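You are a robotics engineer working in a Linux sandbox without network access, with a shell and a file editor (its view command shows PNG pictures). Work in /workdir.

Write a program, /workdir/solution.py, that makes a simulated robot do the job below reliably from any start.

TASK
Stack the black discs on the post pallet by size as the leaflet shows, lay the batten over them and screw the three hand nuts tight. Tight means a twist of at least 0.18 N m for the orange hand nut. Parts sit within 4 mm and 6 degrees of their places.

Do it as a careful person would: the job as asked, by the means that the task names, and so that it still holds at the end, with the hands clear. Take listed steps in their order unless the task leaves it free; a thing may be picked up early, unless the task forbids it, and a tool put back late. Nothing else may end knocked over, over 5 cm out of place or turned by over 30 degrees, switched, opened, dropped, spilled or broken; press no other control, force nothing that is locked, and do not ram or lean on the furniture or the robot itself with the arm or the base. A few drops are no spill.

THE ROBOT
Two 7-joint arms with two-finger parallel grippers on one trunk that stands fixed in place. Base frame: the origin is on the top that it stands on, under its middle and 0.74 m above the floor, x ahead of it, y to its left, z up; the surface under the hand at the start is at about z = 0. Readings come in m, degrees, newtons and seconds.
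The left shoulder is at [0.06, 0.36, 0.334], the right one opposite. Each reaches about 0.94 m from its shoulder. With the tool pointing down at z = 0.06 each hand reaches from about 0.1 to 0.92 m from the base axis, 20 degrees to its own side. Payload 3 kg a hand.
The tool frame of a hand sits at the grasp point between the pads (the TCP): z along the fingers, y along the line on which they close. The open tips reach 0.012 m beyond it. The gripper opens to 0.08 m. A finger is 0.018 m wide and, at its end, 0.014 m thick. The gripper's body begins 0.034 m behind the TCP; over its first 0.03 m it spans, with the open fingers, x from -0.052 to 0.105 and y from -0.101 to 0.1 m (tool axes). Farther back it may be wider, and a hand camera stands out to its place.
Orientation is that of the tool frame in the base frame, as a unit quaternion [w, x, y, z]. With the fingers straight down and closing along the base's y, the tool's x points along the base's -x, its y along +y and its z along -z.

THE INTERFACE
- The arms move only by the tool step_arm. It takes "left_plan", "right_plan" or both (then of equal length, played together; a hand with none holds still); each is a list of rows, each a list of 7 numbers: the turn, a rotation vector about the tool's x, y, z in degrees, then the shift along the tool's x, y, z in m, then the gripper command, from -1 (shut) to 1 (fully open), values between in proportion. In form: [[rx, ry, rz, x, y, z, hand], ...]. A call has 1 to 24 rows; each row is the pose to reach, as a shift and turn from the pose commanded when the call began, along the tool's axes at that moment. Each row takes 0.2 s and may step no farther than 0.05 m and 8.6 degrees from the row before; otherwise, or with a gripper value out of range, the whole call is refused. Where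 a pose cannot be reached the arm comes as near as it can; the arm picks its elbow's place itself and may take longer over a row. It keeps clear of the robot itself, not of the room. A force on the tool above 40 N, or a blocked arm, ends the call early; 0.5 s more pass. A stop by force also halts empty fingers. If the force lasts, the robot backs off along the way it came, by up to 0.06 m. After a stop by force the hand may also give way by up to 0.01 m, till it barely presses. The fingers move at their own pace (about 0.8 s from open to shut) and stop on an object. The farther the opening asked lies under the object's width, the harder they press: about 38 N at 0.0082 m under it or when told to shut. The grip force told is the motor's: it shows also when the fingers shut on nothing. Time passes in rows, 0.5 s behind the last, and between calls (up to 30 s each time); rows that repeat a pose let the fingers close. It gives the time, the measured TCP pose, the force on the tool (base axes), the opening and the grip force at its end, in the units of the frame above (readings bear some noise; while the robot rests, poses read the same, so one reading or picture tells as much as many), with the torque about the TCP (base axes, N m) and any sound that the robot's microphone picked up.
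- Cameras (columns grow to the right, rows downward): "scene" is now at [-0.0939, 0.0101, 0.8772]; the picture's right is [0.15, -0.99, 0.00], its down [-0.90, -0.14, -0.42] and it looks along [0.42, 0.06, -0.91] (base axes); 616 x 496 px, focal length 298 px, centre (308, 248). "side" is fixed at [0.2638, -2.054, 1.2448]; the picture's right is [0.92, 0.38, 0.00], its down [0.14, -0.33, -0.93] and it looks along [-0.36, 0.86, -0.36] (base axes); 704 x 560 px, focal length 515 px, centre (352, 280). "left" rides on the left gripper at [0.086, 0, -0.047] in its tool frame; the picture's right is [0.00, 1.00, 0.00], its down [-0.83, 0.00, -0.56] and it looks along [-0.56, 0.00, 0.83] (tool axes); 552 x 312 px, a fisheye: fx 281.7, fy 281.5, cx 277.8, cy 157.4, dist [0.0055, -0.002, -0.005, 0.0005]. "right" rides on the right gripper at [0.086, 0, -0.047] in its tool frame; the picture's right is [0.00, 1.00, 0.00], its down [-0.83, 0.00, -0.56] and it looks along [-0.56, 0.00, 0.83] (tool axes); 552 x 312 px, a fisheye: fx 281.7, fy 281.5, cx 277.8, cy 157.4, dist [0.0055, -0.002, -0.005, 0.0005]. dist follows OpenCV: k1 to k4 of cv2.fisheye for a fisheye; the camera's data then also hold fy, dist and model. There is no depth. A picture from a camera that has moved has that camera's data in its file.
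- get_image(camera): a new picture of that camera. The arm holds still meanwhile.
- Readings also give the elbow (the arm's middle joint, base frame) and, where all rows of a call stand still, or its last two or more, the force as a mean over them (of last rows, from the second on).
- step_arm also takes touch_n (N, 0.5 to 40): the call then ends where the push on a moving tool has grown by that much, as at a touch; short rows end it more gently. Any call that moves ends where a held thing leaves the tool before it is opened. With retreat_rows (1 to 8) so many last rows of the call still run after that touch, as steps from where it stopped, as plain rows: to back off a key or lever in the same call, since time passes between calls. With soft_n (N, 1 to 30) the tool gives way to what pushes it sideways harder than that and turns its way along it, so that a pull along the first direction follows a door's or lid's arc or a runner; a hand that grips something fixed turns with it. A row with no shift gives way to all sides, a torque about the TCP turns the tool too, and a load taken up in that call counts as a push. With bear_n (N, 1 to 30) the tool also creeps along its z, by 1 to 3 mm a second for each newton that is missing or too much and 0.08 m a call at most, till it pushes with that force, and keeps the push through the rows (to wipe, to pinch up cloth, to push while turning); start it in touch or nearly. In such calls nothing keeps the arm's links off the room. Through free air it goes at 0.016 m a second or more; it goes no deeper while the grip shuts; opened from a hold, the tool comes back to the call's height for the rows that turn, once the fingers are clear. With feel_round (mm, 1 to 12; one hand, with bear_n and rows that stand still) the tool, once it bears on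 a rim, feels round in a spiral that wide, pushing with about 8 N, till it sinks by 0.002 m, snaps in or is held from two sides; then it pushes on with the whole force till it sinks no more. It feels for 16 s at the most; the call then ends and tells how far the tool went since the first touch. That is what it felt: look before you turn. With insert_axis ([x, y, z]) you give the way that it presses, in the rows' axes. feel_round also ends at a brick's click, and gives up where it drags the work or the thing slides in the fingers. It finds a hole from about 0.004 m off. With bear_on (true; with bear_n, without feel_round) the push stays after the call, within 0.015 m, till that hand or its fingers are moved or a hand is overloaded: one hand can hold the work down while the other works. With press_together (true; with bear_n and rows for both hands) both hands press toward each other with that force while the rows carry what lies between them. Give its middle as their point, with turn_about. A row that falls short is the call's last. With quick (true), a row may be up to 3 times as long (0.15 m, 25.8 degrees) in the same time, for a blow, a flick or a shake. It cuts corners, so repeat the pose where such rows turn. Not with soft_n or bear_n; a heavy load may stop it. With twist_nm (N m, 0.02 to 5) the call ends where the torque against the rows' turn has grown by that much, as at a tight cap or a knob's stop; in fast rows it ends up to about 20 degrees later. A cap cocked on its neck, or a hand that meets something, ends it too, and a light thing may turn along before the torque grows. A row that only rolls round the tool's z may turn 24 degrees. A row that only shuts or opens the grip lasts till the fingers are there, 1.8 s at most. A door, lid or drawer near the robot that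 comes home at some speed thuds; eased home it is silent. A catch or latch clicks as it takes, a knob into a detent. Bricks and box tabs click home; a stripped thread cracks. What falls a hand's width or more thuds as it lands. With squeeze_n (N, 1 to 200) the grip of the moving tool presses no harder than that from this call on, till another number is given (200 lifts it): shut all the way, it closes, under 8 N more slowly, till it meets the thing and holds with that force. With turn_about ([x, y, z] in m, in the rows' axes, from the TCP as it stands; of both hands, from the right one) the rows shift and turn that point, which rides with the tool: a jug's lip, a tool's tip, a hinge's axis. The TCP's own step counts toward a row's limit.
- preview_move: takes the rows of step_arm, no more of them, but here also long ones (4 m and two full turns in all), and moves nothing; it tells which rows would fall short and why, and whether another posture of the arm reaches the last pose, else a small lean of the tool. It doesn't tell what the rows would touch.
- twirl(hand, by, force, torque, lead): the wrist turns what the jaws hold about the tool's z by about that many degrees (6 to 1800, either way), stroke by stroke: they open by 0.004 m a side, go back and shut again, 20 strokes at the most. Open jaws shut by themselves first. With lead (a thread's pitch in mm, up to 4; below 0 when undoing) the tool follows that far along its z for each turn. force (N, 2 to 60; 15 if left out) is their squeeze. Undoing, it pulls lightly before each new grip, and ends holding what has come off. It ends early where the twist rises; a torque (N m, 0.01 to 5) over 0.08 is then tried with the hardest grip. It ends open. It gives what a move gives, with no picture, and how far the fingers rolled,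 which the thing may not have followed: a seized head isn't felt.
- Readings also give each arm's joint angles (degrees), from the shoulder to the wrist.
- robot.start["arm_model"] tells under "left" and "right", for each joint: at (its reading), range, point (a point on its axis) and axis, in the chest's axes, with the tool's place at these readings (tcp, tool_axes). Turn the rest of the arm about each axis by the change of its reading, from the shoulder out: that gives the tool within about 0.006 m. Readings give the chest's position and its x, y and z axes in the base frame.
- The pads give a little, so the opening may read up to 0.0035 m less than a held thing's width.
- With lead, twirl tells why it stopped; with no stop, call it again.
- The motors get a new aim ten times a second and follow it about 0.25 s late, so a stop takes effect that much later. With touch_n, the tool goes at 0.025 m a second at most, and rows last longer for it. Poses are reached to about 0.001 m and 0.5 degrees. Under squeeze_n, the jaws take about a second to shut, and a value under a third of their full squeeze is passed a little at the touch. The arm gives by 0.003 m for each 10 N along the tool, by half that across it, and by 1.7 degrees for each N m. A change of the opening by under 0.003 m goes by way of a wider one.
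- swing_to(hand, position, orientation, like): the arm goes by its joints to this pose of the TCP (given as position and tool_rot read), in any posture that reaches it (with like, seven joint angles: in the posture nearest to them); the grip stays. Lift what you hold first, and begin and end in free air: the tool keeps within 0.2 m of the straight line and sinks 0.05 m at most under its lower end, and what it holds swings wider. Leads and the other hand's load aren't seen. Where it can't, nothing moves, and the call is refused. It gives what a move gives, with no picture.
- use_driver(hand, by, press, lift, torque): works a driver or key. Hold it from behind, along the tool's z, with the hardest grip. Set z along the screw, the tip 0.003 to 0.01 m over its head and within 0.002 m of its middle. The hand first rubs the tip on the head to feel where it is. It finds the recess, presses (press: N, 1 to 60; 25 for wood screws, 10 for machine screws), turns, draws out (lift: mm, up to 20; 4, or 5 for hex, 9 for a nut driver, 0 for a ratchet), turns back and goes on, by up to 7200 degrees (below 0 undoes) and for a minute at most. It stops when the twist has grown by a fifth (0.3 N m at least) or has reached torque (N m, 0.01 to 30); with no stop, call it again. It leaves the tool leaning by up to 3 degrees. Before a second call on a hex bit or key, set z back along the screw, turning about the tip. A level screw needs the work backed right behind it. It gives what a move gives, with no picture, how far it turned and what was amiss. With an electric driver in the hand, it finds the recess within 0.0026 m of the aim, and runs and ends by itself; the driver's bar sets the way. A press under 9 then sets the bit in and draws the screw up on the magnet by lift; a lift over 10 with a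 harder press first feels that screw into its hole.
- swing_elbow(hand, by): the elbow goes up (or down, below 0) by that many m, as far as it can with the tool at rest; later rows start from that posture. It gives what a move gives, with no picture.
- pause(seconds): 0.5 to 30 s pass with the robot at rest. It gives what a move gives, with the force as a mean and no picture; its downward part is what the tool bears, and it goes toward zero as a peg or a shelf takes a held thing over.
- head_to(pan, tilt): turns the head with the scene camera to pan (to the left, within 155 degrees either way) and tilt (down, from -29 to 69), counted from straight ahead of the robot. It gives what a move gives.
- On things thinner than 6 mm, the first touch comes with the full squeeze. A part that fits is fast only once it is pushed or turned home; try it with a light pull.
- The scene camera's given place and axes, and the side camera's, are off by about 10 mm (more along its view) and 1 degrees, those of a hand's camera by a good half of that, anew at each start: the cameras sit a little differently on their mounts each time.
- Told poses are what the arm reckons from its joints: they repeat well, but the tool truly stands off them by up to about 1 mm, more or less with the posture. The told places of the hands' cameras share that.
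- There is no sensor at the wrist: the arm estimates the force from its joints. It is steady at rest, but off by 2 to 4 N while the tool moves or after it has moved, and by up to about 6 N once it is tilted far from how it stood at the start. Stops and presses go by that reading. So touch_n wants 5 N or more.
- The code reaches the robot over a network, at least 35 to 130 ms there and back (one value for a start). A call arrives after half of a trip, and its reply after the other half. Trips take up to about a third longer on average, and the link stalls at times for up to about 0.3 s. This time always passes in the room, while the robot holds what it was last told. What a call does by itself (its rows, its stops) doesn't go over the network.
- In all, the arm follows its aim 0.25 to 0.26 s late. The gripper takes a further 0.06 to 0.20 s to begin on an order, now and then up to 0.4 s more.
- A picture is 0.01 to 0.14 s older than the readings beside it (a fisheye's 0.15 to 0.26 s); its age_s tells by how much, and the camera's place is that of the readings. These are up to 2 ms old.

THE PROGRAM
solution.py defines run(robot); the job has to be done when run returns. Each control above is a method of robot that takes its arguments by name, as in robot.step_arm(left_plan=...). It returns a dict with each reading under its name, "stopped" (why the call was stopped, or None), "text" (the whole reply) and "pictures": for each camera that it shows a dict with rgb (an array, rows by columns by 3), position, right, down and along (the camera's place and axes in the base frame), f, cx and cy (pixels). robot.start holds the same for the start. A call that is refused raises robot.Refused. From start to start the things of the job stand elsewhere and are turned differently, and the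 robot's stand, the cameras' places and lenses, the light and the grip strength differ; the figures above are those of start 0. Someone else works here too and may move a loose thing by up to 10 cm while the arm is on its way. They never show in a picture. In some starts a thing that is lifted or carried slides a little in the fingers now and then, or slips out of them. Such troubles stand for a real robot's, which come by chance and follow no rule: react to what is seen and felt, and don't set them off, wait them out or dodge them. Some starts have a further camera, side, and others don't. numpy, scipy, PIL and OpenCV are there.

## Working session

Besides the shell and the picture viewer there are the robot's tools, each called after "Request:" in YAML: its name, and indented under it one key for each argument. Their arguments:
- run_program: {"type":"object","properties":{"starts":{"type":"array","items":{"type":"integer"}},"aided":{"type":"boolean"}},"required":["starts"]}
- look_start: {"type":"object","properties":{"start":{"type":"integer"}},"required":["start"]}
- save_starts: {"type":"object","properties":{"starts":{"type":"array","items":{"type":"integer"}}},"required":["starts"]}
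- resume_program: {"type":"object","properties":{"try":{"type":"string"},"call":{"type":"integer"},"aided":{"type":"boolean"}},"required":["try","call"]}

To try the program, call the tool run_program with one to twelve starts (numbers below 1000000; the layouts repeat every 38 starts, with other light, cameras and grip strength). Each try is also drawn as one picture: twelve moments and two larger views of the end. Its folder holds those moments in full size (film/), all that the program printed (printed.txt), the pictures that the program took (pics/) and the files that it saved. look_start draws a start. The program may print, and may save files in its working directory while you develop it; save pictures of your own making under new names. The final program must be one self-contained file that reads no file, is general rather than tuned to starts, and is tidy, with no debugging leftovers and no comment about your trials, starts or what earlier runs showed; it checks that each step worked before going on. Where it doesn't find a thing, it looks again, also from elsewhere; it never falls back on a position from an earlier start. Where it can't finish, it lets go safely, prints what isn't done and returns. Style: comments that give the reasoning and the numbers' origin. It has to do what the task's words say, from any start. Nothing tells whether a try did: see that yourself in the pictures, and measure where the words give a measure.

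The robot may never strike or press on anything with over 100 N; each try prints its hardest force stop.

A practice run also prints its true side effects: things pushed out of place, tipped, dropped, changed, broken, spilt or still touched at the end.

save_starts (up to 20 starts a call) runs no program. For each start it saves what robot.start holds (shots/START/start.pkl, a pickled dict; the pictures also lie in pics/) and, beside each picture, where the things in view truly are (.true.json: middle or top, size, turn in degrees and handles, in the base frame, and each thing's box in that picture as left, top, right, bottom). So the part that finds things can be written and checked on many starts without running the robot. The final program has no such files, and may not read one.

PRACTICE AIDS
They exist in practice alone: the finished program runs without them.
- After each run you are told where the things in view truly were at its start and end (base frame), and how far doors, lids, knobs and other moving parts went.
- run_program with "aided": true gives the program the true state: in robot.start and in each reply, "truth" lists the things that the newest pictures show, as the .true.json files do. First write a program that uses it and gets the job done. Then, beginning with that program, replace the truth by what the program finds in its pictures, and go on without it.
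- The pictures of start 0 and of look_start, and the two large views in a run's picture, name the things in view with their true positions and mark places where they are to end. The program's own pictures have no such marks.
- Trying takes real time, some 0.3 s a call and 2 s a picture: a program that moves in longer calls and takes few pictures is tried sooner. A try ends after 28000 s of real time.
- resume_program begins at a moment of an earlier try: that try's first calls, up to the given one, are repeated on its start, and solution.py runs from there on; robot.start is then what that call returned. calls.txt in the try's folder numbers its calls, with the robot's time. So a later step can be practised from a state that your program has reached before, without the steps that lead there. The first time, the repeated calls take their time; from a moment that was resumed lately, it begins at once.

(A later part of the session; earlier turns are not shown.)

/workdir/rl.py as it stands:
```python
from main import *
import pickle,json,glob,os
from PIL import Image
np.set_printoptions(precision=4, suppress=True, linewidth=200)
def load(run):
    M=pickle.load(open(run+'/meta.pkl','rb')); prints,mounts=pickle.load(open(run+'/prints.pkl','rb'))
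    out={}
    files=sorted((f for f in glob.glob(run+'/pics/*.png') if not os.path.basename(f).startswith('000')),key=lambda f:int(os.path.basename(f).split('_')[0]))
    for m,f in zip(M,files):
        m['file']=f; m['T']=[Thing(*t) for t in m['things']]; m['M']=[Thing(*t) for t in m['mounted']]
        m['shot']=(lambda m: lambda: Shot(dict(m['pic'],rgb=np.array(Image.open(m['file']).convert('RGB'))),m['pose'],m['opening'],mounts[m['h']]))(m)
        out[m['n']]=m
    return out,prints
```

```bash
cd /workdir && cat src/h_job.py | tail -n +271; cat src/i_run.py
```

```text
                ways += [way] if way else []
        return ways[0] if ways else None

    def let_go(self, clear_z):
        """Opens the fingers by 0.006 a side and draws them up."""
        hand = self.held.hand
        self.arms.grip(hand, self.held.width + 0.012)
        self.held, self.arms.load[hand] = None, NO_LOAD
        if not self.arms.rise(hand, clear_z):
            raise Setback('the %s hand did not come free' % hand)

    def set_down(self):
        arms, grasp = self.arms, self.held
        arms.go(grasp.hand, self.way_to_spot())
        arms.lower(grasp.hand, grasp.P[2] - grasp.part.z, GENTLY)       # a part that has slid touches down early
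        self.table.loose.append(replace(grasp.part_at(*arms.pose(grasp.hand)), z=0.0))
        self.let_go(grasp.P[2] - grasp.part.z + HOVER)

    def fetch(self, seat):
        """Takes a part for a seat in hand. One that lies awkwardly is first shifted to a better spot."""
        for _ in range(8):
            grasp = self.choose_grasp(seat)
            self.pick(grasp)
            if self.held and self.held.final:
                return
            if self.held:
                self.set_down()
            if grasp.part.lean > 20:         # there is no telling how it has come to lie
                self.table.loose.pop()
                self.table.find_strays(self.table.survey())
        raise Setback('it could not be brought within reach')

    # ---- Putting on ----

    def slide_in_hand(self, shot):
        """How far the held part shows off its place along the pads; 0 if it does not show well."""
        part = self.held.part_at(*shot.pose)
        sighting = sight_part(shot, part, shot.clear_of())
        if sighting.likeness < 0.55:
            return 0.0
        # Of a round part, only the rim toward the camera shows well; its rounded edge draws it in by 0.001.
        rim = 0 if part.kind == 'batten' else sighting.swell + (SIZE[sighting.part.kind][0] - SIZE[part.kind][0]) / 2 + 0.001
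        return (sighting.part.xy - part.xy) @ shot.pose[1][:2, 0] + rim

    def put_on(self, seat):
        """Threads the held part on its post and lets go as low as the hand can get."""
        arms, table, grasp = self.arms, self.table, self.held
        hand, grip_z = grasp.hand, grasp.P[2] - grasp.part.z
        shot = table.look_over(hand, seat, grasp)
        # A slide downward looks like one sideways, so a part that has slid is gripped anew.
        slide = self.slide_in_hand(shot)
        if abs(slide) > 0.002 and self.setbacks < 3:
            raise Setback('it has slid in the fingers')
        target, R = table.pallet.carrying(seat), arms.aim[hand][1]
        poses = []
        for R in (down(target.yaw), down(target.yaw + 180)) if seat.kind == 'batten' else (R,):
            xy = target.xy - grasp.part_at(np.zeros(3), R).xy - np.clip(slide, -0.002, 0.002) / 2 * R[:2, 0]
            if can_twist(hand, xy, yaw_of(R)):
                poses.append((at(xy, POST_TOP + grip_z + 0.008), R))
        pose = first_roomy(poses, lambda pose: arms.path_clearance(hand, [pose], [table.leaflet]))
        if pose is None:
            raise Setback('the %s hand cannot bring it over the posts' % hand)
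        table.move(hand, *pose)
        arms.settle(hand, pose[0][:2])
        # A jolt of the joints may pass for a touch, so the hand tries twice before it feels round for the post.
        entered = any(arms.lower(hand, POST_TOP + grip_z - 0.007, GENTLY) for _ in range(2) if self.holds(grasp))
        if not entered and self.holds(grasp):
            arms.note(hand, self.robot.step_arm(**{hand + '_plan': [[0, 0, 0, 0, 0, 0, -1]] * 3}, bear_n=6, feel_round=4))
            entered = arms.pose(hand)[0][2] < POST_TOP + grip_z - 0.004
        # A nut is taken down till it meets the thread.
        end_z = max(LOWEST_Z, seat.z + grip_z + (-0.002 if seat.kind == 'nut' else 0.001))
        if entered and arms.pose(hand)[0][2] > end_z:
            arms.lower(hand, end_z, GENTLY if seat.kind == 'nut' else 0.004)
        if not self.holds(grasp):
            raise Setback('it slipped from the fingers')
        if not entered:
            raise Setback('it did not go on the post')
        self.let_go(OVER_Z)
        arms.straighten(hand)

    def recover(self):
        """Ends with empty hands in the plain posture, whatever happened; a part still held is set down."""
        arms = self.arms
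        if self.held and not self.holds(self.held):
            arms.load[self.held.hand], self.held = NO_LOAD, None
        for hand in HANDS:
            if arms.jaws[hand] == 0 and not (self.held and self.held.hand == hand):
                arms.grip(hand, arms.opening(hand) + 0.012)
            z = arms.aim[hand][0][2]
            if z < OVER_Z - 0.01:
                arms.rise(hand, OVER_Z if z > 0.075 else 0.062)
        if self.held:
            self.set_down()
        for hand in HANDS:
            arms.straighten(hand)

    def look_at(self, seat):
        """A shot from over a seat. After a setback the hands take turns."""
        hands = self.table.hands_for(seat)
        if not hands:
            raise Setback('neither hand can work over the pallet')
        hand = hands[(self.setbacks > 2) * self.setbacks % len(hands)]
        self.arms.jaws[hand] = max(self.arms.jaws[hand], NUT_OPENING)
        return hand, self.table.look_over(hand, seat)

    def mount(self, seat):
        """Puts a part in its seat, and checks that it is there."""
        table = self.table
        if self.setbacks or not any(part.kind == seat.kind for part in table.loose):
            self.recover()
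            there = table.shows(self.look_at(seat)[1], seat)
            shots = table.survey()
            if self.threaded is not seat:
                table.find_strays(shots)
                middle = table.pallet.carrying(seat).middle()
                table.loose = [part for part in table.loose if norm(part.middle() - middle) > 0.012]
            # A part that lies nowhere else is on the post if it shows there, or was felt going on.
            if table.missing(seat.kind) > 0 and (there or self.threaded is seat):
                table.mounted.append(seat)
                return
        self.threaded = None
        self.fetch(seat)
        self.put_on(seat)
        self.threaded = seat
        if not table.shows(self.look_at(seat)[1], seat):
            raise Setback('it does not show on its post')
        table.mounted.append(seat)

    # ---- Screwing ----

    def stroke_range(self, hand, xy):
        """The widest range of twists through which the hand can turn over a post: (first, degrees)."""
        twists = np.arange(TWIST_RANGE[0] + 10, TWIST_RANGE[1] - 9, 10)[::-SIDE[hand]]
        best, run = [], []
        for twist in twists:
            pose = from_polar(hand, (*reach_of(hand, xy), SEATED_Z + GRIP_Z['nut'], twist, 0))
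            run = run + [twist] if self.arms.path_clearance(hand, [pose], [self.table.leaflet]) > 0.012 else []
            best = max(best, run, key=len)
        if len(best) < 7:
            raise Setback('there is no room to turn the hand')
        return best[0], abs(best[-1] - best[0])

    def screw(self, hand, seat, *phases):
        """Goes down to a nut and turns it stroke by stroke. Each phase is (degrees, degrees a row, squeeze)."""
        arms, table = self.arms, self.table
        xy = table.pallet.carrying(seat).xy
        first, span = self.stroke_range(hand, xy)
        P, R = from_polar(hand, (*reach_of(hand, xy), seat.z + GRIP_Z['nut'], first, 0))
        arms.jaws[hand] = NUT_OPENING
        table.move(hand, at(P, POST_TOP + 0.026), R)
        arms.settle(hand, xy)
        if not arms.lower(hand, P[2]):
            raise Setback('the fingers met something on their way down')
        wound = 0
        for degrees, step, squeeze in phases:
            while degrees > 0:
                if wound:
                    arms.roll(hand, -wound, 24, NUT_OPENING)
                # After whole sixths of a turn the pads meet the lobes as before, and do not twist the nut.
                wound = min(degrees, min(span, 20 * step) // 60 * 60)
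                sink = min(PITCH * wound / 360, seat.z - SEATED_Z)
                turned = arms.roll(hand, wound, step, 0.0, sink, squeeze_n=squeeze)
                seat.z -= sink * turned / wound
                degrees -= wound
                if turned < wound - 15:
                    raise Setback('the hand was stopped while turning')
                if not -0.006 < arms.opening(hand) - SIZE['nut'][0] < 0.003:
                    raise Setback('the nut is not between the fingers')
        arms.grip(hand, NUT_OPENING)
        arms.rise(hand, OVER_Z)
        arms.straighten(hand)

    def run_down(self, seat):
        """Spins a nut down its thread and turns it on to the batten."""
        if self.setbacks:
            self.recover()
        free = round((seat.z - SEATED_Z) / PITCH * 6 - 1) * 60
        self.screw(self.look_at(seat)[0], seat, (free, *SPINNING), (120, *TIGHTENING))

    def nut_yaw(self, shot, seat):
        """How a nut that is down on the batten is turned against the pallet; good to a degree."""
        sighting = self.table.sight_seat(shot, seat)
        if sighting is None:
            raise Setback('it does not show down on the batten')
        return self.table.pallet.seeing(sighting.part).yaw

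    def tighten(self, seat):
        """Turns a nut on till it stands still and the pads slip round it."""
        if self.setbacks:
            self.recover()
        hand, shot = self.look_at(seat)
        if self.setbacks > 1:                # it may be further up than was counted
            self.screw(hand, seat, (480, *SPINNING))
            shot = self.table.look_over(hand, seat)
        yaw = self.nut_yaw(shot, seat)
        for _ in range(6):
            # The lobes repeat every 60 degrees, so a nut that follows this stroke shows turned by 30.
            self.screw(hand, seat, (90, *TIGHTENING))
            before, yaw = yaw, self.nut_yaw(self.table.look_over(hand, seat), seat)
            if abs(wrap(yaw - before, 60)) < 8:
                return
        raise Setback('it does not get tight')

    # ---- The whole ----

    def persist(self, name, step, *arguments):
        """Tries a step till it works. Returns whether it did."""
        for self.setbacks in range(TRIES):
            try:
                step(*arguments)
                return True
            except (Setback, self.robot.Refused) as trouble:
                print('%s: %s' % (name, trouble))
        return False

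    def begin(self):
        """Gets both hands up and out of the way, and finds everything."""
        for hand in HANDS:                   # up, and in from the wall
            self.arms.rise(hand, PARK[hand][0][2])
            P = self.arms.aim[hand][0]
            self.arms.straight(hand, P - (max(P[0] - 0.48, 0), 0, 0))
        for hand in HANDS:
            self.table.park(hand)
        self.table.find_all(2 if self.setbacks else 1)

    def finish(self):
        """Leaves the hands empty and clear of the work."""
        if self.held and self.setbacks > 2:  # with no way to a free spot, the part is set on what lies below
            self.arms.lower(self.held.hand, self.held.P[2] - self.held.part.z, GENTLY)
            self.let_go(OVER_Z)
        self.recover()
        for hand in HANDS:
            self.table.park(hand)


def run(robot):
    job = Job(robot)
    places = seats()
    nuts = places[-3:]
    steps = [('find the pallet and the parts', job.begin)]
    steps += [('put on ' + name_of(seat), job.mount, seat) for seat in places]
    # All nuts are down before any is checked: each one presses the batten, which may ease the others.
    steps += [('screw down ' + name_of(seat), job.run_down, seat) for seat in nuts]
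    steps += [('tighten ' + name_of(seat), job.tighten, seat) for seat in nuts]
    while steps and job.persist(*steps[0]):
        steps.pop(0)
    job.persist('clear the hands', job.finish)
    print('Not done: %s, and the %d steps after it.' % (steps[0][0], len(steps) - 1) if steps else 'Done.')
```

```bash
cd /workdir && cat src/g_table.py; cat fake.py; cat dev_log.py dev_run.py
```

```text
# ---------------------------------------------------------------------------------------------
# What is on the table, and the looks that tell it
# ---------------------------------------------------------------------------------------------

# Views as (x, y, yaw) for the left hand, mirrored for the right. Leaning by 25 degrees at z = 0.42,
# a camera sees about 0.55 by 0.95 of the table. The second round sees behind what the first does not.
SURVEYS = (((0.38, 0.50, -90), (0.38, 0.42, 0), (0.38, 0.15, -90), (0.38, 0.0, 0)),
           ((0.20, 0.68, -90), (0.55, 0.45, -90), (0.52, 0.10, 0), (0.22, 0.04, -90)))
OVER_Z = 0.19                                # from here a camera shows the whole deck past a held part
PRINT_FOUND = 0.75                           # the print matches by 0.9 and more in its true place


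class Table:
    """Keeps track of the pallet, the leaflet and the parts."""

    def __init__(self, robot, arms):
        self.robot, self.arms = robot, arms
        self.mounts, self.prints = {}, {}
        self.pallet = self.leaflet = None
        self.span = None                     # the least and greatest y at which there surely is table
        self.loose = []
        self.mounted = []                    # parts on the pallet, in its frame
        self.doubted = None                  # a part that did not show from close by as it was listed

    def things(self, but=None):
        known = [self.pallet, self.leaflet, *self.loose, *[self.pallet.carrying(part) for part in self.mounted]]
        return [thing for thing in known if thing is not None and thing is not but]

    def missing(self, kind):
        return COUNT[kind] - sum(part.kind == kind for part in self.loose + self.mounted)

    def park(self, hand):
        if norm(self.arms.aim[hand][0] - PARK[hand][0]) > 0.01:
            self.arms.travel(hand, *PARK[hand], self.things())

    def move(self, hand, P, R):
        """Takes a hand to a pose; the other one gets out of the way first."""
        self.park(OTHER[hand])
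        self.arms.travel(hand, P, R, self.things())

    def shoot(self, hand):
        """A picture is up to 0.26 s old, so the hand first comes to rest."""
        self.arms.reading = self.robot.pause(seconds=0.5)
        picture, pose = self.robot.get_image(camera=hand)['pictures'][hand], self.arms.pose(hand)
        if hand not in self.mounts:
            self.mounts[hand] = told_mount(picture, *pose)
        return Shot(picture, pose, self.arms.opening(hand), self.mounts[hand])

    def look_round(self, views):
        shots = []
        for hand in sorted(HANDS, key=lambda hand: -norm(self.arms.aim[hand][0] - PARK[hand][0])):
            for x, y, yaw in views:
                x = min(x, wall_behind(self.things()) - 0.19)       # the leaning wrist stands out by 0.15
                self.move(hand, np.array([x, y * SIDE[hand], 0.42]), down(yaw * SIDE[hand], 25))
                shots.append(self.shoot(hand))
        return shots

    def views_of_pallet(self, hand):
        """Four poses that show the deck from all round, at two heights."""
        choices = []
        for z in (0.17, 0.23):
            poses = []
            for twist in np.arange(TWIST_RANGE[0] + 10, TWIST_RANGE[1], 10):
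                # The camera looks 34 degrees inward, so its axis meets the deck this far from under the TCP.
                R = from_polar(hand, (*reach_of(hand, self.pallet.xy), z, twist, 0))[1]
                ideal = at(self.pallet.xy, z) + (0.68 * z - 0.077) * R[:, 0]
                reach, bearing = reach_of(hand, ideal)
                P = from_polar(hand, (np.clip(reach, *PLAIN_REACH), bearing, z, 0, 0))[0]
                if (norm(P - ideal) < 0.05 and can_twist(hand, P, yaw_of(R))
                        and self.arms.path_clearance(hand, [(P, R)], self.things()) > 0.025):
                    poses.append((P, R))
            choices += [poses] if poses else []
        return [poses[round(i / 3 * (len(poses) - 1))] for i, poses in enumerate((choices * 4)[:4])]

    def find_all(self, rounds):
        """Finds the pallet and the leaflet, calibrates both cameras, and lists the parts."""
        shots = [shot for views in SURVEYS[:rounds] for shot in self.look_round(views)]
        heights = DECK_Z + np.array([-0.008, 0, 0.008])
        score, pallet, _ = max((search_rings(shot, Thing('table', np.array([0.4, 0.0])), (0.35, 0.6), heights)
                                for shot in shots), key=lambda found: found[0])
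        leaflet = find_leaflet(shots)
        if score < RINGS_FOUND or leaflet is None:
            raise Setback('the pallet or the leaflet is not to be seen')
        self.pallet, self.leaflet = pallet, leaflet
        for hand in HANDS[::-1]:
            own = [shot for shot in shots if shot.mount is self.mounts[hand]]
            for pose in self.views_of_pallet(hand):
                self.move(hand, *pose)
                own.append(self.shoot(hand))
            self.pallet, good = calibrate(own, self.pallet)
            self.prints[hand] = learn_print(good, self.pallet)
        self.leaflet = find_leaflet(shots) or leaflet
        self.list_parts(shots)
        self.span = np.percentile([thing.xy[1] for thing in self.things()], (0, 100))

    def list_parts(self, shots):
        """Lists the parts on the table and, where some are missing, those that have fallen on the deck."""
        on_pallet = bodies_of([self.leaflet] + [self.pallet.carrying(part) for part in self.mounted])
        sightings = [one for shot in shots for one in find_parts(shot, on_pallet + bodies_of([self.pallet]))]
        self.loose = [one.part for one in best_of(sightings)]
        if any(self.missing(kind) > 0 for kind in COUNT):
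            sightings = [one for shot in shots for one in find_parts(shot, on_pallet + posts_of(self.pallet), DECK_Z)
                         if (abs(self.pallet.seeing(one.part).xy) < np.divide(DECK_SIZE, 2)).all()]
            self.loose += [one.part for one in best_of(sightings)]

    def survey(self):
        """Lists the parts anew, with a second round of looks if the first does not show them all. Returns the shots."""
        shots, before = [], self.loose
        for views in SURVEYS:
            shots += self.look_round(views)
            self.list_parts(shots)
            # A disc or nut that is listed again in the doubted place only seems to lie flat.
            if self.doubted and self.doubted.kind != 'batten':
                self.loose = [part for part in self.loose if norm(part.xy - self.doubted.xy) > 0.02]
            if all(self.missing(kind) <= 0 for kind in COUNT):
                break
        # A part that another has fallen on still shows half of its outline.
        for part in before:
            if (self.missing(part.kind) > 0 and not part.lean and room_gap(part_balls(part), self.loose) > -0.005
                    and any(is_sound(fit_part(shot, part, (2,), shot.clear_of()), 0.9, 0.55) for shot in shots)):
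                self.loose.append(part)
        self.doubted = None
        return shots

    def find_strays(self, shots):
        """Seeks the discs and nuts that a survey's shots did not show lying flat, with more looks at the pallet."""
        kinds = [kind for kind in (*DISCS, 'nut') for _ in range(self.missing(kind))]
        hand = min(HANDS, key=lambda hand: abs(reach_of(hand, self.pallet.xy)[0] - 0.5))
        for pose in self.views_of_pallet(hand) if kinds else ():
            self.move(hand, *pose)
            shots = shots + [self.shoot(hand)]
        for kind in kinds:
            part = find_stray(shots, kind, self.things(), self.span + (-0.06, 0.06))
            self.loose += [part] if part else []

    def yaws_over(self, hand, seat):
        """The yaws at which a hand can work over a seat, best first: with the camera over the labels."""
        xy = self.pallet.carrying(seat).xy
        if out_of_reach(hand, xy):
            return []
        return [yaw for yaw in self.pallet.yaw + 90 + np.array([0, 25, -25, 50, -50]) if can_twist(hand, xy, yaw) and
                self.arms.path_clearance(hand, [(at(xy, z), down(yaw)) for z in (STACK_TOP, OVER_Z)], [self.leaflet]) > 0.012]

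    def hands_for(self, seat):
        """The hands that can work over a seat, the one that is out already first."""
        return sorted((hand for hand in HANDS if self.yaws_over(hand, seat)),
                      key=lambda hand: -norm(self.arms.aim[hand][0] - PARK[hand][0]))

    def locate_pallet(self, hand, shot, seat, in_hand):
        """Takes the pallet's place from a shot over a seat, full or not. Returns whether its print showed."""
        def hidden(pallet):
            return posts_of(pallet) + bodies_of(in_hand + [pallet.carrying(part) for part in self.mounted + [seat]])

        likeness, pallet = align_print(shot, self.pallet, self.prints[hand], hidden)
        if likeness < PRINT_FOUND:
            places = search_print(shot, self.pallet, self.prints[hand], bodies_of(in_hand))
            likeness, pallet = max((align_print(shot, place, self.prints[hand], hidden) for place in places),
                                   key=lambda found: found[0])
        if likeness >= PRINT_FOUND:
            self.pallet = pallet
        return likeness >= PRINT_FOUND

    def look_over(self, hand, seat, grasp=None):
        """Brings a hand over a seat by sight, also if the pallet has been shifted. Returns the last shot."""
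        misses = 0
        for _ in range(5):
            yaws, xy = self.yaws_over(hand, seat), self.pallet.carrying(seat).xy
            if not yaws:
                raise Setback('the %s hand cannot work over the pallet' % hand)
            # Not found: from another side, and then from higher up, which shows more.
            P, R = at(xy, OVER_Z + 0.03 * max(misses - 1, 0)), down(yaws[misses % len(yaws)])
            if norm(P - self.arms.aim[hand][0]) > 0.003 or angle_between(R, self.arms.aim[hand][1]) > 3:
                self.move(hand, P, R)
            shot = self.shoot(hand)
            found = self.locate_pallet(hand, shot, seat, [grasp.part_at(*shot.pose)] if grasp else [])
            if found and not misses and norm(self.pallet.carrying(seat).xy - xy) < 0.015:
                return shot
            misses = 0 if found else misses + 1
        raise Setback('the pallet is not to be seen')

    def sight_seat(self, shot, seat):
        """The sighting of the batten or a nut in its seat, or None. One that sits 0.004 higher shows 0.003 off."""
        part = self.pallet.carrying(seat)
        sighting = sight_part(shot, part, shot.clear_of(posts_of(self.pallet)))
        return sighting if sighting.likeness > 0.5 and norm(sighting.part.xy - part.xy) < 0.003 else None

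    def shows(self, shot, seat):
        """Whether a shot from over a seat shows a part in it."""
        if seat.kind not in DISCS:
            return self.sight_seat(shot, seat) is not None
        return count_discs(shot, self.pallet.carrying(seat).xy, seat.kind) * SIZE[seat.kind][1] > seat.z - DECK_Z + 0.001
import sys,pickle,time,io,contextlib,traceback
import os; os.environ['OMP_NUM_THREADS']=os.environ['OPENBLAS_NUM_THREADS']='1'
exec(open('main.py').read()); TRIES=int(os.environ.get('T',3))
np.set_printoptions(precision=3,suppress=True,linewidth=200)
W=pickle.load(open('world.pkl','rb'))
class Refused(Exception): pass
class Fake:
    Refused=Refused
    def __init__(s,n,trouble=0,seed=0):
        T=[Thing(k,xy.copy(),y) for k,xy,y in W[n]]; s.pal,s.leaf,s.parts=T[0],T[1],T[2:]; s.on=[]; s.rng=np.random.default_rng(n+1000*seed); s.trouble=trouble
        st=pickle.load(open(f'shots/{n}/start.pkl','rb')); s.q={h:np.radians(st[h+'_joint angles']) for h in HANDS}
        s.pose={h:link_frames(h,s.q[h])[-1] for h in HANDS}; s.w={h:0.08 for h in HANDS}; s.held=None; s.t=0; s.calls=0; s.pics=0; s.tq=0; s.ang={}; s.ev=[]; s.room=(1,''); s.start=s.read()
    def read(s,stopped=None):
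        r={'stopped':stopped,'time':s.t,'text':''}
        for h in HANDS:
            x,y,z,w=Rotation.from_matrix(s.pose[h][1]).as_quat(); r.update({h+'_position':s.pose[h][0].tolist(),h+'_tool_rot':[w,x,y,z],h+'_opening':s.w[h],h+'_joint angles':np.degrees(s.q[h]).tolist(),h+'_wrist_torque':[0,0,s.tq]})
        return r
    def pause(s,seconds): s.t+=seconds; return s.read()
    def get_image(s,camera): s.pics+=1; return {'pictures':{camera:None}}
    def check(s,h,what):
        links=np.concatenate(arm_balls(h,s.q[h])[2:]); T=[s.pal,s.leaf]+s.parts+s.on
        tips=placed(fingers(s.w[h]),*s.pose[h]); T2=[t for t in T if distance_from(t,s.pose[h][0])>0.025 or t.kind=='leaflet']
        if s.held and s.held.hand==h and s.held.part not in s.on: tips=np.concatenate([tips,part_balls(s.held.part_at(*s.pose[h]))]); T2=[t for t in T2 if s.pose[h][0][2]>0.16 or s.pose[h][0][2]<0.08 or t.kind=='leaflet']
        for g,n in ((robot_gap(h,s.q[h],s.q[OTHER[h]]),'robot'),(room_gap(links,T if s.pose[h][0][2]>0.105 or s.pose[h][0][2]<0.09 else [s.leaf]),'links'),(room_gap(tips,T2),'tips')):
            if g<s.room[0]: s.room=(g,n+' '+what+' t=%d'%s.t+str(s.pose[h][0]))
    def shove(s,t):
        for _ in range(200):
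            n=replace(t,xy=t.xy+s.rng.uniform(0.04,0.1)*turn(s.rng.uniform(0,360))[:2,0],yaw=t.yaw+s.rng.uniform(-20,20),z=0.0)
            b=part_balls(n) if t.kind!='pallet' else placed(beads(*[((-.13,y,.017),(.13,y,.017),.02) for y in(-.05,0,.05)]),at(n.xy,0),turn(n.yaw))
            if room_gap(b,[o for o in [s.pal,s.leaf]+s.parts if o is not t])>0.004 and gap(b,FEET)>0.03 and 0.02<n.xy[0]<0.62 and abs(n.xy[1])<0.68:
                if t.kind=='pallet':
                    for o in s.on: m=n.carrying(t.seeing(o)); o.xy,o.yaw=m.xy,m.yaw
                t.xy,t.yaw,t.z=n.xy,n.yaw,0.0; return True
    def step_arm(s,touch_n=None,twist_nm=None,**kw):
        h='left' if 'left_plan' in kw else 'right'; rows=np.array(kw[h+'_plan']); P0,R0=s.pose[h]; s.calls+=1; s.t+=0.6; prev=np.zeros(7)
        assert 1<=len(rows)<=24
        for row in rows:
            da=angle_between(*[Rotation.from_rotvec(r[:3],degrees=True).as_matrix() for r in(prev,row)])
            assert norm(row[3:6]-prev[3:6])<=0.05 and da<=(24.001 if not row[:2].any() else 8.6),(row,prev); prev=row
        for row in rows:
            P,R=P0+R0@row[3:6],R0@Rotation.from_rotvec(row[:3],degrees=True).as_matrix(); s.t+=0.2
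            w=(row[6]+1)*0.04; p,r=s.pose[h]
            if s.held and s.held.hand==h:
                g=s.held; part=g.part_at(P,R)
                if w>0.001:
                    s.t+=0.4; s.held=None; s.tq=0; s.w[h]=w
                    if g.part not in s.on:
                        part=g.part_at(p,r); own=s.pal.seeing(part)
                        if part.z>0.03:
                            assert min(norm(own.xy-(x,0)) for x in POST_X)<0.002,own
                            if part.kind in DISCS: part.z=DECK_Z+sum(o.kind==part.kind for o in s.on)*SIZE[part.kind][1]
                            s.on.append(part)
                        else: assert abs(part.z)<0.002,part; s.parts.append(part); s.ev.append(part.kind[0]+h[0].upper()+'%d'%to_polar(h,p,r)[4].round())
                elif g.part in s.on:
                    a0=s.ang.get(g.part,0); a=s.ang[g.part]=min(2200,a0+wrap(yaw_of(r)-yaw_of(R))); g.part.z=max(SEATED_Z,THREAD_Z-a/360*PITCH); g.part.yaw-=a-a0
                elif part.kind=='nut' and P[2]>0.1 and part.z<THREAD_Z and P[2]<p[2]-1e-6 and touch_n: return s.read('touch')
                elif s.rng.random()<s.trouble*0.002 and P[2]>0.04:
                    part=g.part_at(p,r)
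                    if s.shove(part): s.parts.append(part); s.held=None; s.w[h]=0; s.ev.append('DROP'); return s.read('lost')
            elif w<0.001 and s.w[h]>0.001:
                s.t+=0.8; c=[t for t in s.parts+s.on if distance_from(t,P-0.008*UP)<0.007]; s.w[h]=0
                if c:
                    c[-1].xy=c[-1].xy+R[:2,1]*(R[:2,1]@(P[:2]-c[-1].xy)); s.held=Grasp(h,c[-1],P,R,0,0); s.w[h]=SIZE[c[-1].kind][0]-0.001
                    if c[-1] in s.parts: s.parts.remove(c[-1])
            else: s.w[h]=w
            q=plain_posture(h,P,R)
            if q is None: s.ev.append('SHORT'); return s.read()
            s.q[h]=q; s.pose[h]=(P,R); s.check(h,'row')
        if s.rng.random()<s.trouble*0.004 and s.pose[h][0][2]>0.15 and s.parts:
            t=s.pal if s.rng.random()<0.2 else s.parts[s.rng.integers(len(s.parts))]
            if s.shove(t): s.ev.append('MOVE-'+t.kind[0])
        return s.read()
    def swing_to(s,hand,position,orientation,like):
        q0=s.q[hand]; s.t+=2.5; s.calls+=1
        for q in np.linspace(q0,np.radians(like),5): s.q[hand]=q; s.pose[hand]=link_frames(hand,q)[-1]; s.check(hand,'swing')
        w,x,y,z=orientation; s.pose[hand]=(np.array(position),Rotation.from_quat([x,y,z,w]).as_matrix())
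        return s.read()
class Shot:
    def __init__(s,pic,pose,opening,mount): s.pose,s.mount=pose,mount
    def clear_of(s,*a): pass
def told_mount(*a): return np.zeros(6)
def search_rings(*a): return 1,replace(F.pal),0
def find_leaflet(*a): return replace(F.leaf)
def calibrate(shots,p):
    Y=[yaw_of(s.pose[1]) for s in shots if s.pose[0][2]<0.3]
    if len(Y)<4 or np.ptp(np.unwrap(Y,period=360))<170: F.ev.append('cal'+str(np.round(Y)))
    return replace(F.pal),shots
def learn_print(*a): pass
def bodies_of(t): return []
def find_parts(shot,hid,z=0): return [Sighting(replace(t),0,1,1,.4) for t in F.parts if z==0]
def align_print(shot,p,*a): return 1,replace(F.pal)
def count_discs(shot,xy,kind): return sum(t.kind==kind for t in F.on)
def sight_part(shot,g,clear):
    c=[t for t in F.parts+F.on+([F.held.part_at(*shot.pose)] if F.held else []) if norm(at(t.xy-g.xy,t.z-g.z))<0.008]
    return Sighting(replace(c[-1],yaw=g.yaw+wrap(c[-1].yaw-g.yaw,180)),0,1,1,.1) if c else Sighting(g,0,0,1,.1)
def right_way_up(shot,nut): return nut
def fit_part(shot,g,*a): return sight_part(shot,g,0)
def find_stray(*a): pass
import os
if os.environ.get('V'):
    _pick=Job.pick
    def pick(s,g):
        print('  pick',g.hand,g.part.kind,g.part.xy,to_polar(g.hand,g.P,g.R),'final' if g.final else '',file=sys.stderr); _pick(s,g)
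    Job.pick=pick
    _go=Arms.go
    def go(s,h,way):
        if way is None: print('  NOWAY',h,to_polar(h,*s.aim[h]),[f.name for f in traceback.extract_stack()][-6:],file=sys.stderr)
        _go(s,h,way)
    Arms.go=go
if __name__=='__main__':
    trouble,seed=float(sys.argv[1]),int(sys.argv[2])
    for n in map(int,sys.argv[3:]):
        F=Fake(n,trouble,seed); t0=time.time(); o=io.StringIO()
        try:
            with contextlib.redirect_stdout(o): run(F)
        except Exception: o.write(traceback.format_exc()[-700:])
        print(n,'sim %d calls %d pics %d cpu %d on %d'%(F.t,F.calls,F.pics,time.time()-t0,len(F.on)),np.round(list(F.ang.values())),'room %.3f %s'%F.room,' '.join(F.ev),'|',o.getvalue().strip().replace('\n',' / ').replace('put on ','').replace('the ','')[:300],flush=True)
import pickle,time as _t
np.set_printoptions(precision=4, suppress=True, linewidth=200)
class Logged:
    """dev wrapper: logs every call"""
    def __init__(s,robot):
        s.r=robot; s.start=robot.start; s.Refused=robot.Refused; s.f=open('log.txt','w'); s.n=0; s.t=0
    def say(s,*x): print('   #',*x,file=s.f,flush=True)
    def __getattr__(s,name):
        def call(**kw):
            h=kw.get('hand') or kw.get('camera') or ('left' if 'left_plan' in kw else 'right')
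            short={k:(len(v) if k.endswith('plan') else v) for k,v in kw.items() if k not in('position','orientation','like','hand','camera')}
            t0=_t.time()
            try: r=getattr(s.r,name)(**kw)
            except s.Refused as e:
                print('REFUSED',name,h,np.array(kw.get('position',[])),np.array(kw.get('like',[])).round(),e,file=s.f,flush=True); raise
            s.n+=1; print('[%.1f]'%(_t.time()-t0),end=' ',file=s.f)
            if h+'_position' in r:
                print(s.n,round(r['time'],1),name,h[0],short,np.array(r[h+'_position']),'F',r[h+'_contact_force'],'w',r[h+'_opening'],np.array(r[h+'_joint angles']).round().astype(int),r['stopped'] or '',r.get('sound') or '',file=s.f,flush=True)
                if name=='twirl' or 'feel_round' in kw or 'twist_nm' in kw or 'sound' in r['text'] or 'short' in r['text']: s.say(' | '.join(l[:200] for l in [] ) + ' | '.join(l for l in r['text'].split('\n') if not l.startswith(('left_','right_','chest','head','time','stopped'))),r[h+'_wrist_torque'])
            else: print(s.n,name,h[0],file=s.f,flush=True)
            return r
        return call


_run=run
def run(robot):
    R=Logged(robot); META=[]; out=open('out.txt','w'); last={}
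    def say(*x): print(R.n,'%.0f'%last.get('t',0),*x,file=out,flush=True); R.say(*x)
    def after(cls,name,fn):
        old=getattr(cls,name)
        def new(*a,**k):
            r=old(*a,**k); fn(r,*a); return r
        setattr(cls,name,new)
    gi=R.__getattr__('get_image')
    def get_image(**k):
        r=gi(**k); last['r']=r; return r
    R.get_image=get_image
    def shot(sh,t,h):
        last['t']=t.arms.reading['time']; p=last['r']['pictures'][h]
        META.append(dict(n=R.n,h=h,pic={k:v for k,v in p.items() if k!='rgb'},pose=sh.pose,opening=t.arms.opening(h),mount=sh.mount.copy(),truth=last['r'].get('truth'),
             things=[(o.kind,o.xy,o.yaw,o.z) for o in t.things()],mounted=[(o.kind,o.xy,o.yaw,o.z) for o in t.mounted]))
        pickle.dump(META,open('meta.pkl','wb'))
    after(Table,'shoot',shot)
    def found(r,t,*a):
        pickle.dump((t.prints,t.mounts),open('prints.pkl','wb')); say('pallet',t.pallet.xy,round(t.pallet.yaw,1),'leaflet',t.leaflet.xy)
    after(Table,'find_all',found)
    after(Table,'list_parts',lambda r,t,s: say('missing',[t.missing(k) for k in COUNT],[(p.kind,p.xy) for p in t.loose if p.z]))
    after(Table,'find_strays',lambda r,t,s: say('strays',[t.missing(k) for k in COUNT],[(p.kind,p.middle().round(3),round(p.lean)) for p in t.loose if p.lean]))
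    g=globals(); ap=align_print; sp=sight_part
    def align(*a):
        r=ap(*a); last['like']=max(r[0],last.get('like',0)); last['was']=last.get('was') or a[1]; return r
    g['align_print']=align
    def loc(r,t,h,*a):
        w=last.pop('was'); say('  locate',h[0],'%.2f'%last.pop('like'),'shift',((t.pallet.xy-w.xy)*1000).round(1),'%.1f'%(t.pallet.yaw-w.yaw),'yaw %.1f'%t.pallet.yaw)
    after(Table,'locate_pallet',loc)
    def sight(sh,guess,clear):
        r=sp(sh,guess,clear); last['s']='%s d%s sw%.1f like%.2f view%.2f'%(r.part.kind,((r.part.xy-guess.xy)*1000).round(1),r.swell*1000,r.likeness,r.in_view); return r
    g['sight_part']=sight
    op=Job.pick
    def pick(j,gr):
        say('pick',gr.hand,gr.part.kind,gr.part.xy,to_polar(gr.hand,gr.P,gr.R).round(2),'final' if gr.final else 'shift','lean %d -> %s'%(gr.part.lean,np.round(gr.levelling())) if gr.part.lean else '')
        try: op(j,gr)
        finally: say('  seen',last.get('s'),'w',j.arms.opening(gr.hand),'F',j.arms.reading[gr.hand+'_grip_force'])
    Job.pick=pick
    after(Job,'slide_in_hand',lambda r,j,s: say('  slide %.1f'%(r*1000),last['s']))
    after(Table,'shows',lambda r,t,s,seat: say('  shows',name_of(seat),r,'' if seat.kind in DISCS else last['s']))
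    after(Job,'nut_yaw',lambda r,j,sh,seat: say('  nut',name_of(seat)[15:],'yaw %.1f'%(r%60),last['s'],'z %.4f'%seat.z))
    import builtins
    def pr(*x,**k):
        if not k: say('PRINT',*x)
        builtins.print(*x,**k)
    g['print']=pr
    _run(R)
```

```bash
cd /workdir && cat t46.py; cat dev_prev2.py; ls runs | tail -8; cat t38.py; cat ed.py
```

```text
from t44 import *
from scipy.optimize import minimize
X=[]
for d in D:
    m=re.search(r'\(row (\d+): ([^;]*);',d.get('short') or '')
    if not m: continue
    i=int(m[1])-1
    if i<=d['n'] or 'body' not in m[2]: continue
    h=d['h']; col=at(shoulder(OTHER[h] if d['tag']=='other' else h),0)
    if gap(placed(HAND_BODY,*d['poses'][i]),TRUNK)<0.04: continue
    X.append((d['tag']=='own',[d['poses'][k][0]-col for k in (i-1,i)],d['poses'][i][1],SIDE[h]))
own=np.array([x[0] for x in X]); P=np.array([x[1] for x in X]); R=np.array([x[2] for x in X])
def seg(p,z0,z1,x0=0): return norm(p-np.stack([x0+0*p[...,0],0*p[...,0],p[...,2].clip(z0,z1)],-1),axis=-1)
def model(v):
    a,b,r1,cx,cz,r2,z0,z1,x0,r3,wz=v
    body=np.array([(0,y,b) for y in np.linspace(-a,a,9)]+[(cx,0,cz)]+[(0,0,z) for z in np.linspace(wz,-0.22,4)])
    pts=P[:,:,None]+np.einsum('nij,kj->nki',R,body)[:,None]
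    return seg(pts,z0,z1,x0)-np.array([r1]*9+[r2]+[r3]*4)
def res(v):
    g=model(v).min(-1); return np.concatenate([np.minimum(g[:,0],0),np.maximum(g[:,1],0),0.02*(g[:,0]+g[:,1])])*1000
if __name__=='__main__':
    v0=np.array([0.08,-0.065,0.13,0.087,-0.057,0.125,0.0,0.16,0,0.14,-0.13])
    r=least_squares(res,v0,loss='soft_l1',x_scale=0.01); print(len(X),r.x.round(4),r.cost)
    g=model(r.x); k=g[:,1].argmin(-1); g=g.min(-1)
    for o in (0,1): print('ok',np.percentile(g[own==o,0],[0,5,50,95,100]),'fail',np.percentile(g[own==o,1],[0,5,50,95,100]),np.bincount(k[own==o]))

import pickle,time as _t
def run(robot):
    j=Job(robot); a=j.arms; out=[]; rng=np.random.default_rng(int(abs(robot.start['left_position'][1])*1e4))
    for h in HANDS:
        a.rise(h,0.42); P=a.aim[h][0]; a.straight(h,P-(max(P[0]-0.48,0),0,0))
    for h in HANDS: a.travel(h,*PARK[h],[])
    def prev(tag,h,lead,poses):
        P0,R0=a.aim[h]
        rows=[[*Rotation.from_matrix(R0.T@Rr).as_rotvec(degrees=True),*(R0.T@(P-P0)),a.jaws[h]/0.04-1] for P,Rr in lead+poses]
        t0=_t.time()
        try: r=robot.preview_move(**{h+'_plan':np.array(rows).tolist()})
        except robot.Refused as e: out.append(dict(tag=tag,err=str(e))); return
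        out.append(dict(tag=tag,h=h,n=len(lead),poses=lead+poses,short=r.get(h+' hand would fall short'),text=r['text'],keys=list(r),dt=_t.time()-t0,q=a.joints(h),oq=a.joints(OTHER[h])))
        pickle.dump(out,open('prev.pkl','wb'))
    for h in rng.permutation(HANDS):
        h=str(h); s=SIDE[h]; a.jaws[h]=0.06; col=at(shoulder(OTHER[h]),0)
        for twist in rng.permutation([-160,-110,-60,-15,30,75])[:3]:
            a.travel(h,*from_polar(h,(0.50,-55*s,0.36,twist,0)),[]); a.straighten(h)
            for _ in range(10):
                phi=rng.uniform(-5,85)*s; z=rng.choice([0.018,0.018,0.06,0.11,0.16,0.24]); tilt=rng.choice([0,0,15,-15,-25,30]); tw=twist+rng.uniform(-25,25)
                u=turn(phi)[:,0]; R=from_polar(h,(*reach_of(h,col+0.17*u),z,tw,tilt))[1]
                poses=[(col+r*u+z*UP,R) for r in np.arange(0.29,0.075,-0.01)]
                prev('other',h,[(poses[0][0]+(0.1,0,0.06),R)],poses)
        for bearing in rng.uniform(-100,100,3):
            a.travel(h,*from_polar(h,(0.34,bearing,0.36,0,30)),[]); a.straighten(h)
            for _ in range(12):
                tilt=rng.choice([15,30,40,45,50,55]); tw=rng.uniform(-70,70); z=least_height(tilt)+rng.choice([0,0,0.02,0.042]); b=bearing+rng.uniform(-15,15)
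                r0={15:0.3,30:0.26}.get(tilt,0.22)
                prev('own',h,[from_polar(h,(0.315,b,0.16,tw,tilt)),from_polar(h,(0.315,b,0.06,tw,tilt))],[from_polar(h,(r,b,z,tw,tilt)) for r in r0-0.007*np.arange(21)])
        a.travel(h,*PARK[h],[])
032_start108
032_start109
032_start110
032_start111
033_start1
033_start2
033_start3
033_start4
from rl import *
import sys,time
class R0:
    Refused=KeyError
    def __init__(s,n): s.start=pickle.load(open(f'shots/{n%38}/start.pkl','rb'))
def setup(n,run='031'):
    M,_=load(f'runs/{run}_start{n}'); m=M[max(M)]; j=Job(R0(n)); T=j.table
    T.pallet,T.leaflet=m['T'][:2]; T.mounted=m['M']; T.loose=m['T'][2:len(m['T'])-len(m['M'])]
    T.span=np.percentile([t.xy[1] for t in T.things()],(0,100))
    for h in HANDS: j.arms.aim[h]=PARK[h]
    return j,T
CASES={3:Thing('nut',np.array([0.545,0.024])),58:None,12:None,8:Thing('medium',np.array([0.514,0.201]))}
def case(n):
    j,T=setup(n); p=CASES[n]
    if n==58: p=[t for t in T.loose if t.z][0]
    elif n==12: p=Thing('small',T.pallet.to_base([0.115,0.148,0])[:2]); T.loose.append(p)
    else: T.loose=[t for t in T.loose if norm(t.xy-p.xy)>0.02]+[p]
    return j,T,p
if __name__=='__main__':
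  for n in CASES:
    j,T,p=case(n); print('==',n,T.pallet,T.leaflet,p,[ (h,np.round(reach_of(h,p.xy),2)) for h in HANDS])
    things=T.things(but=p); rows=[]
    for t in range(-25,56,10):
        for y in np.arange(0,360,7.5):
            for o in (0,0.008,-0.008):
                P=at(p.xy,p.z+max(GRIP_Z[p.kind],least_height(t)))+down(y)@(o,0,0); R=down(y,t)
                r=min(room_gap(placed(HAND_BODY,P,R),things),room_gap(placed(fingers(SIZE[p.kind][0]+0.008),P,R),things)+0.005)
                if r>0.001:
                    c=[j.arms.path_clearance(h,[(P,R)],things,SIZE[p.kind][0]+0.008) for h in HANDS]
                    rows.append((t,y,o,r,*c))
    rows=np.array(rows).reshape(-1,6); print(len(rows)); print(rows[np.argsort(-rows[:,4:].max(1))][:10])
def edit(p,*pairs):
    s=open(p).read()
    for a,b in pairs:
        if isinstance(a,tuple):
            i=s.index(a[0]); k=s.index(a[1],i) if a[1] else len(s); s=s[:i]+b+s[k:]
        else:
            assert a in s,(p,a); s=s.replace(a,b)
    open(p,'w').write(s)
```

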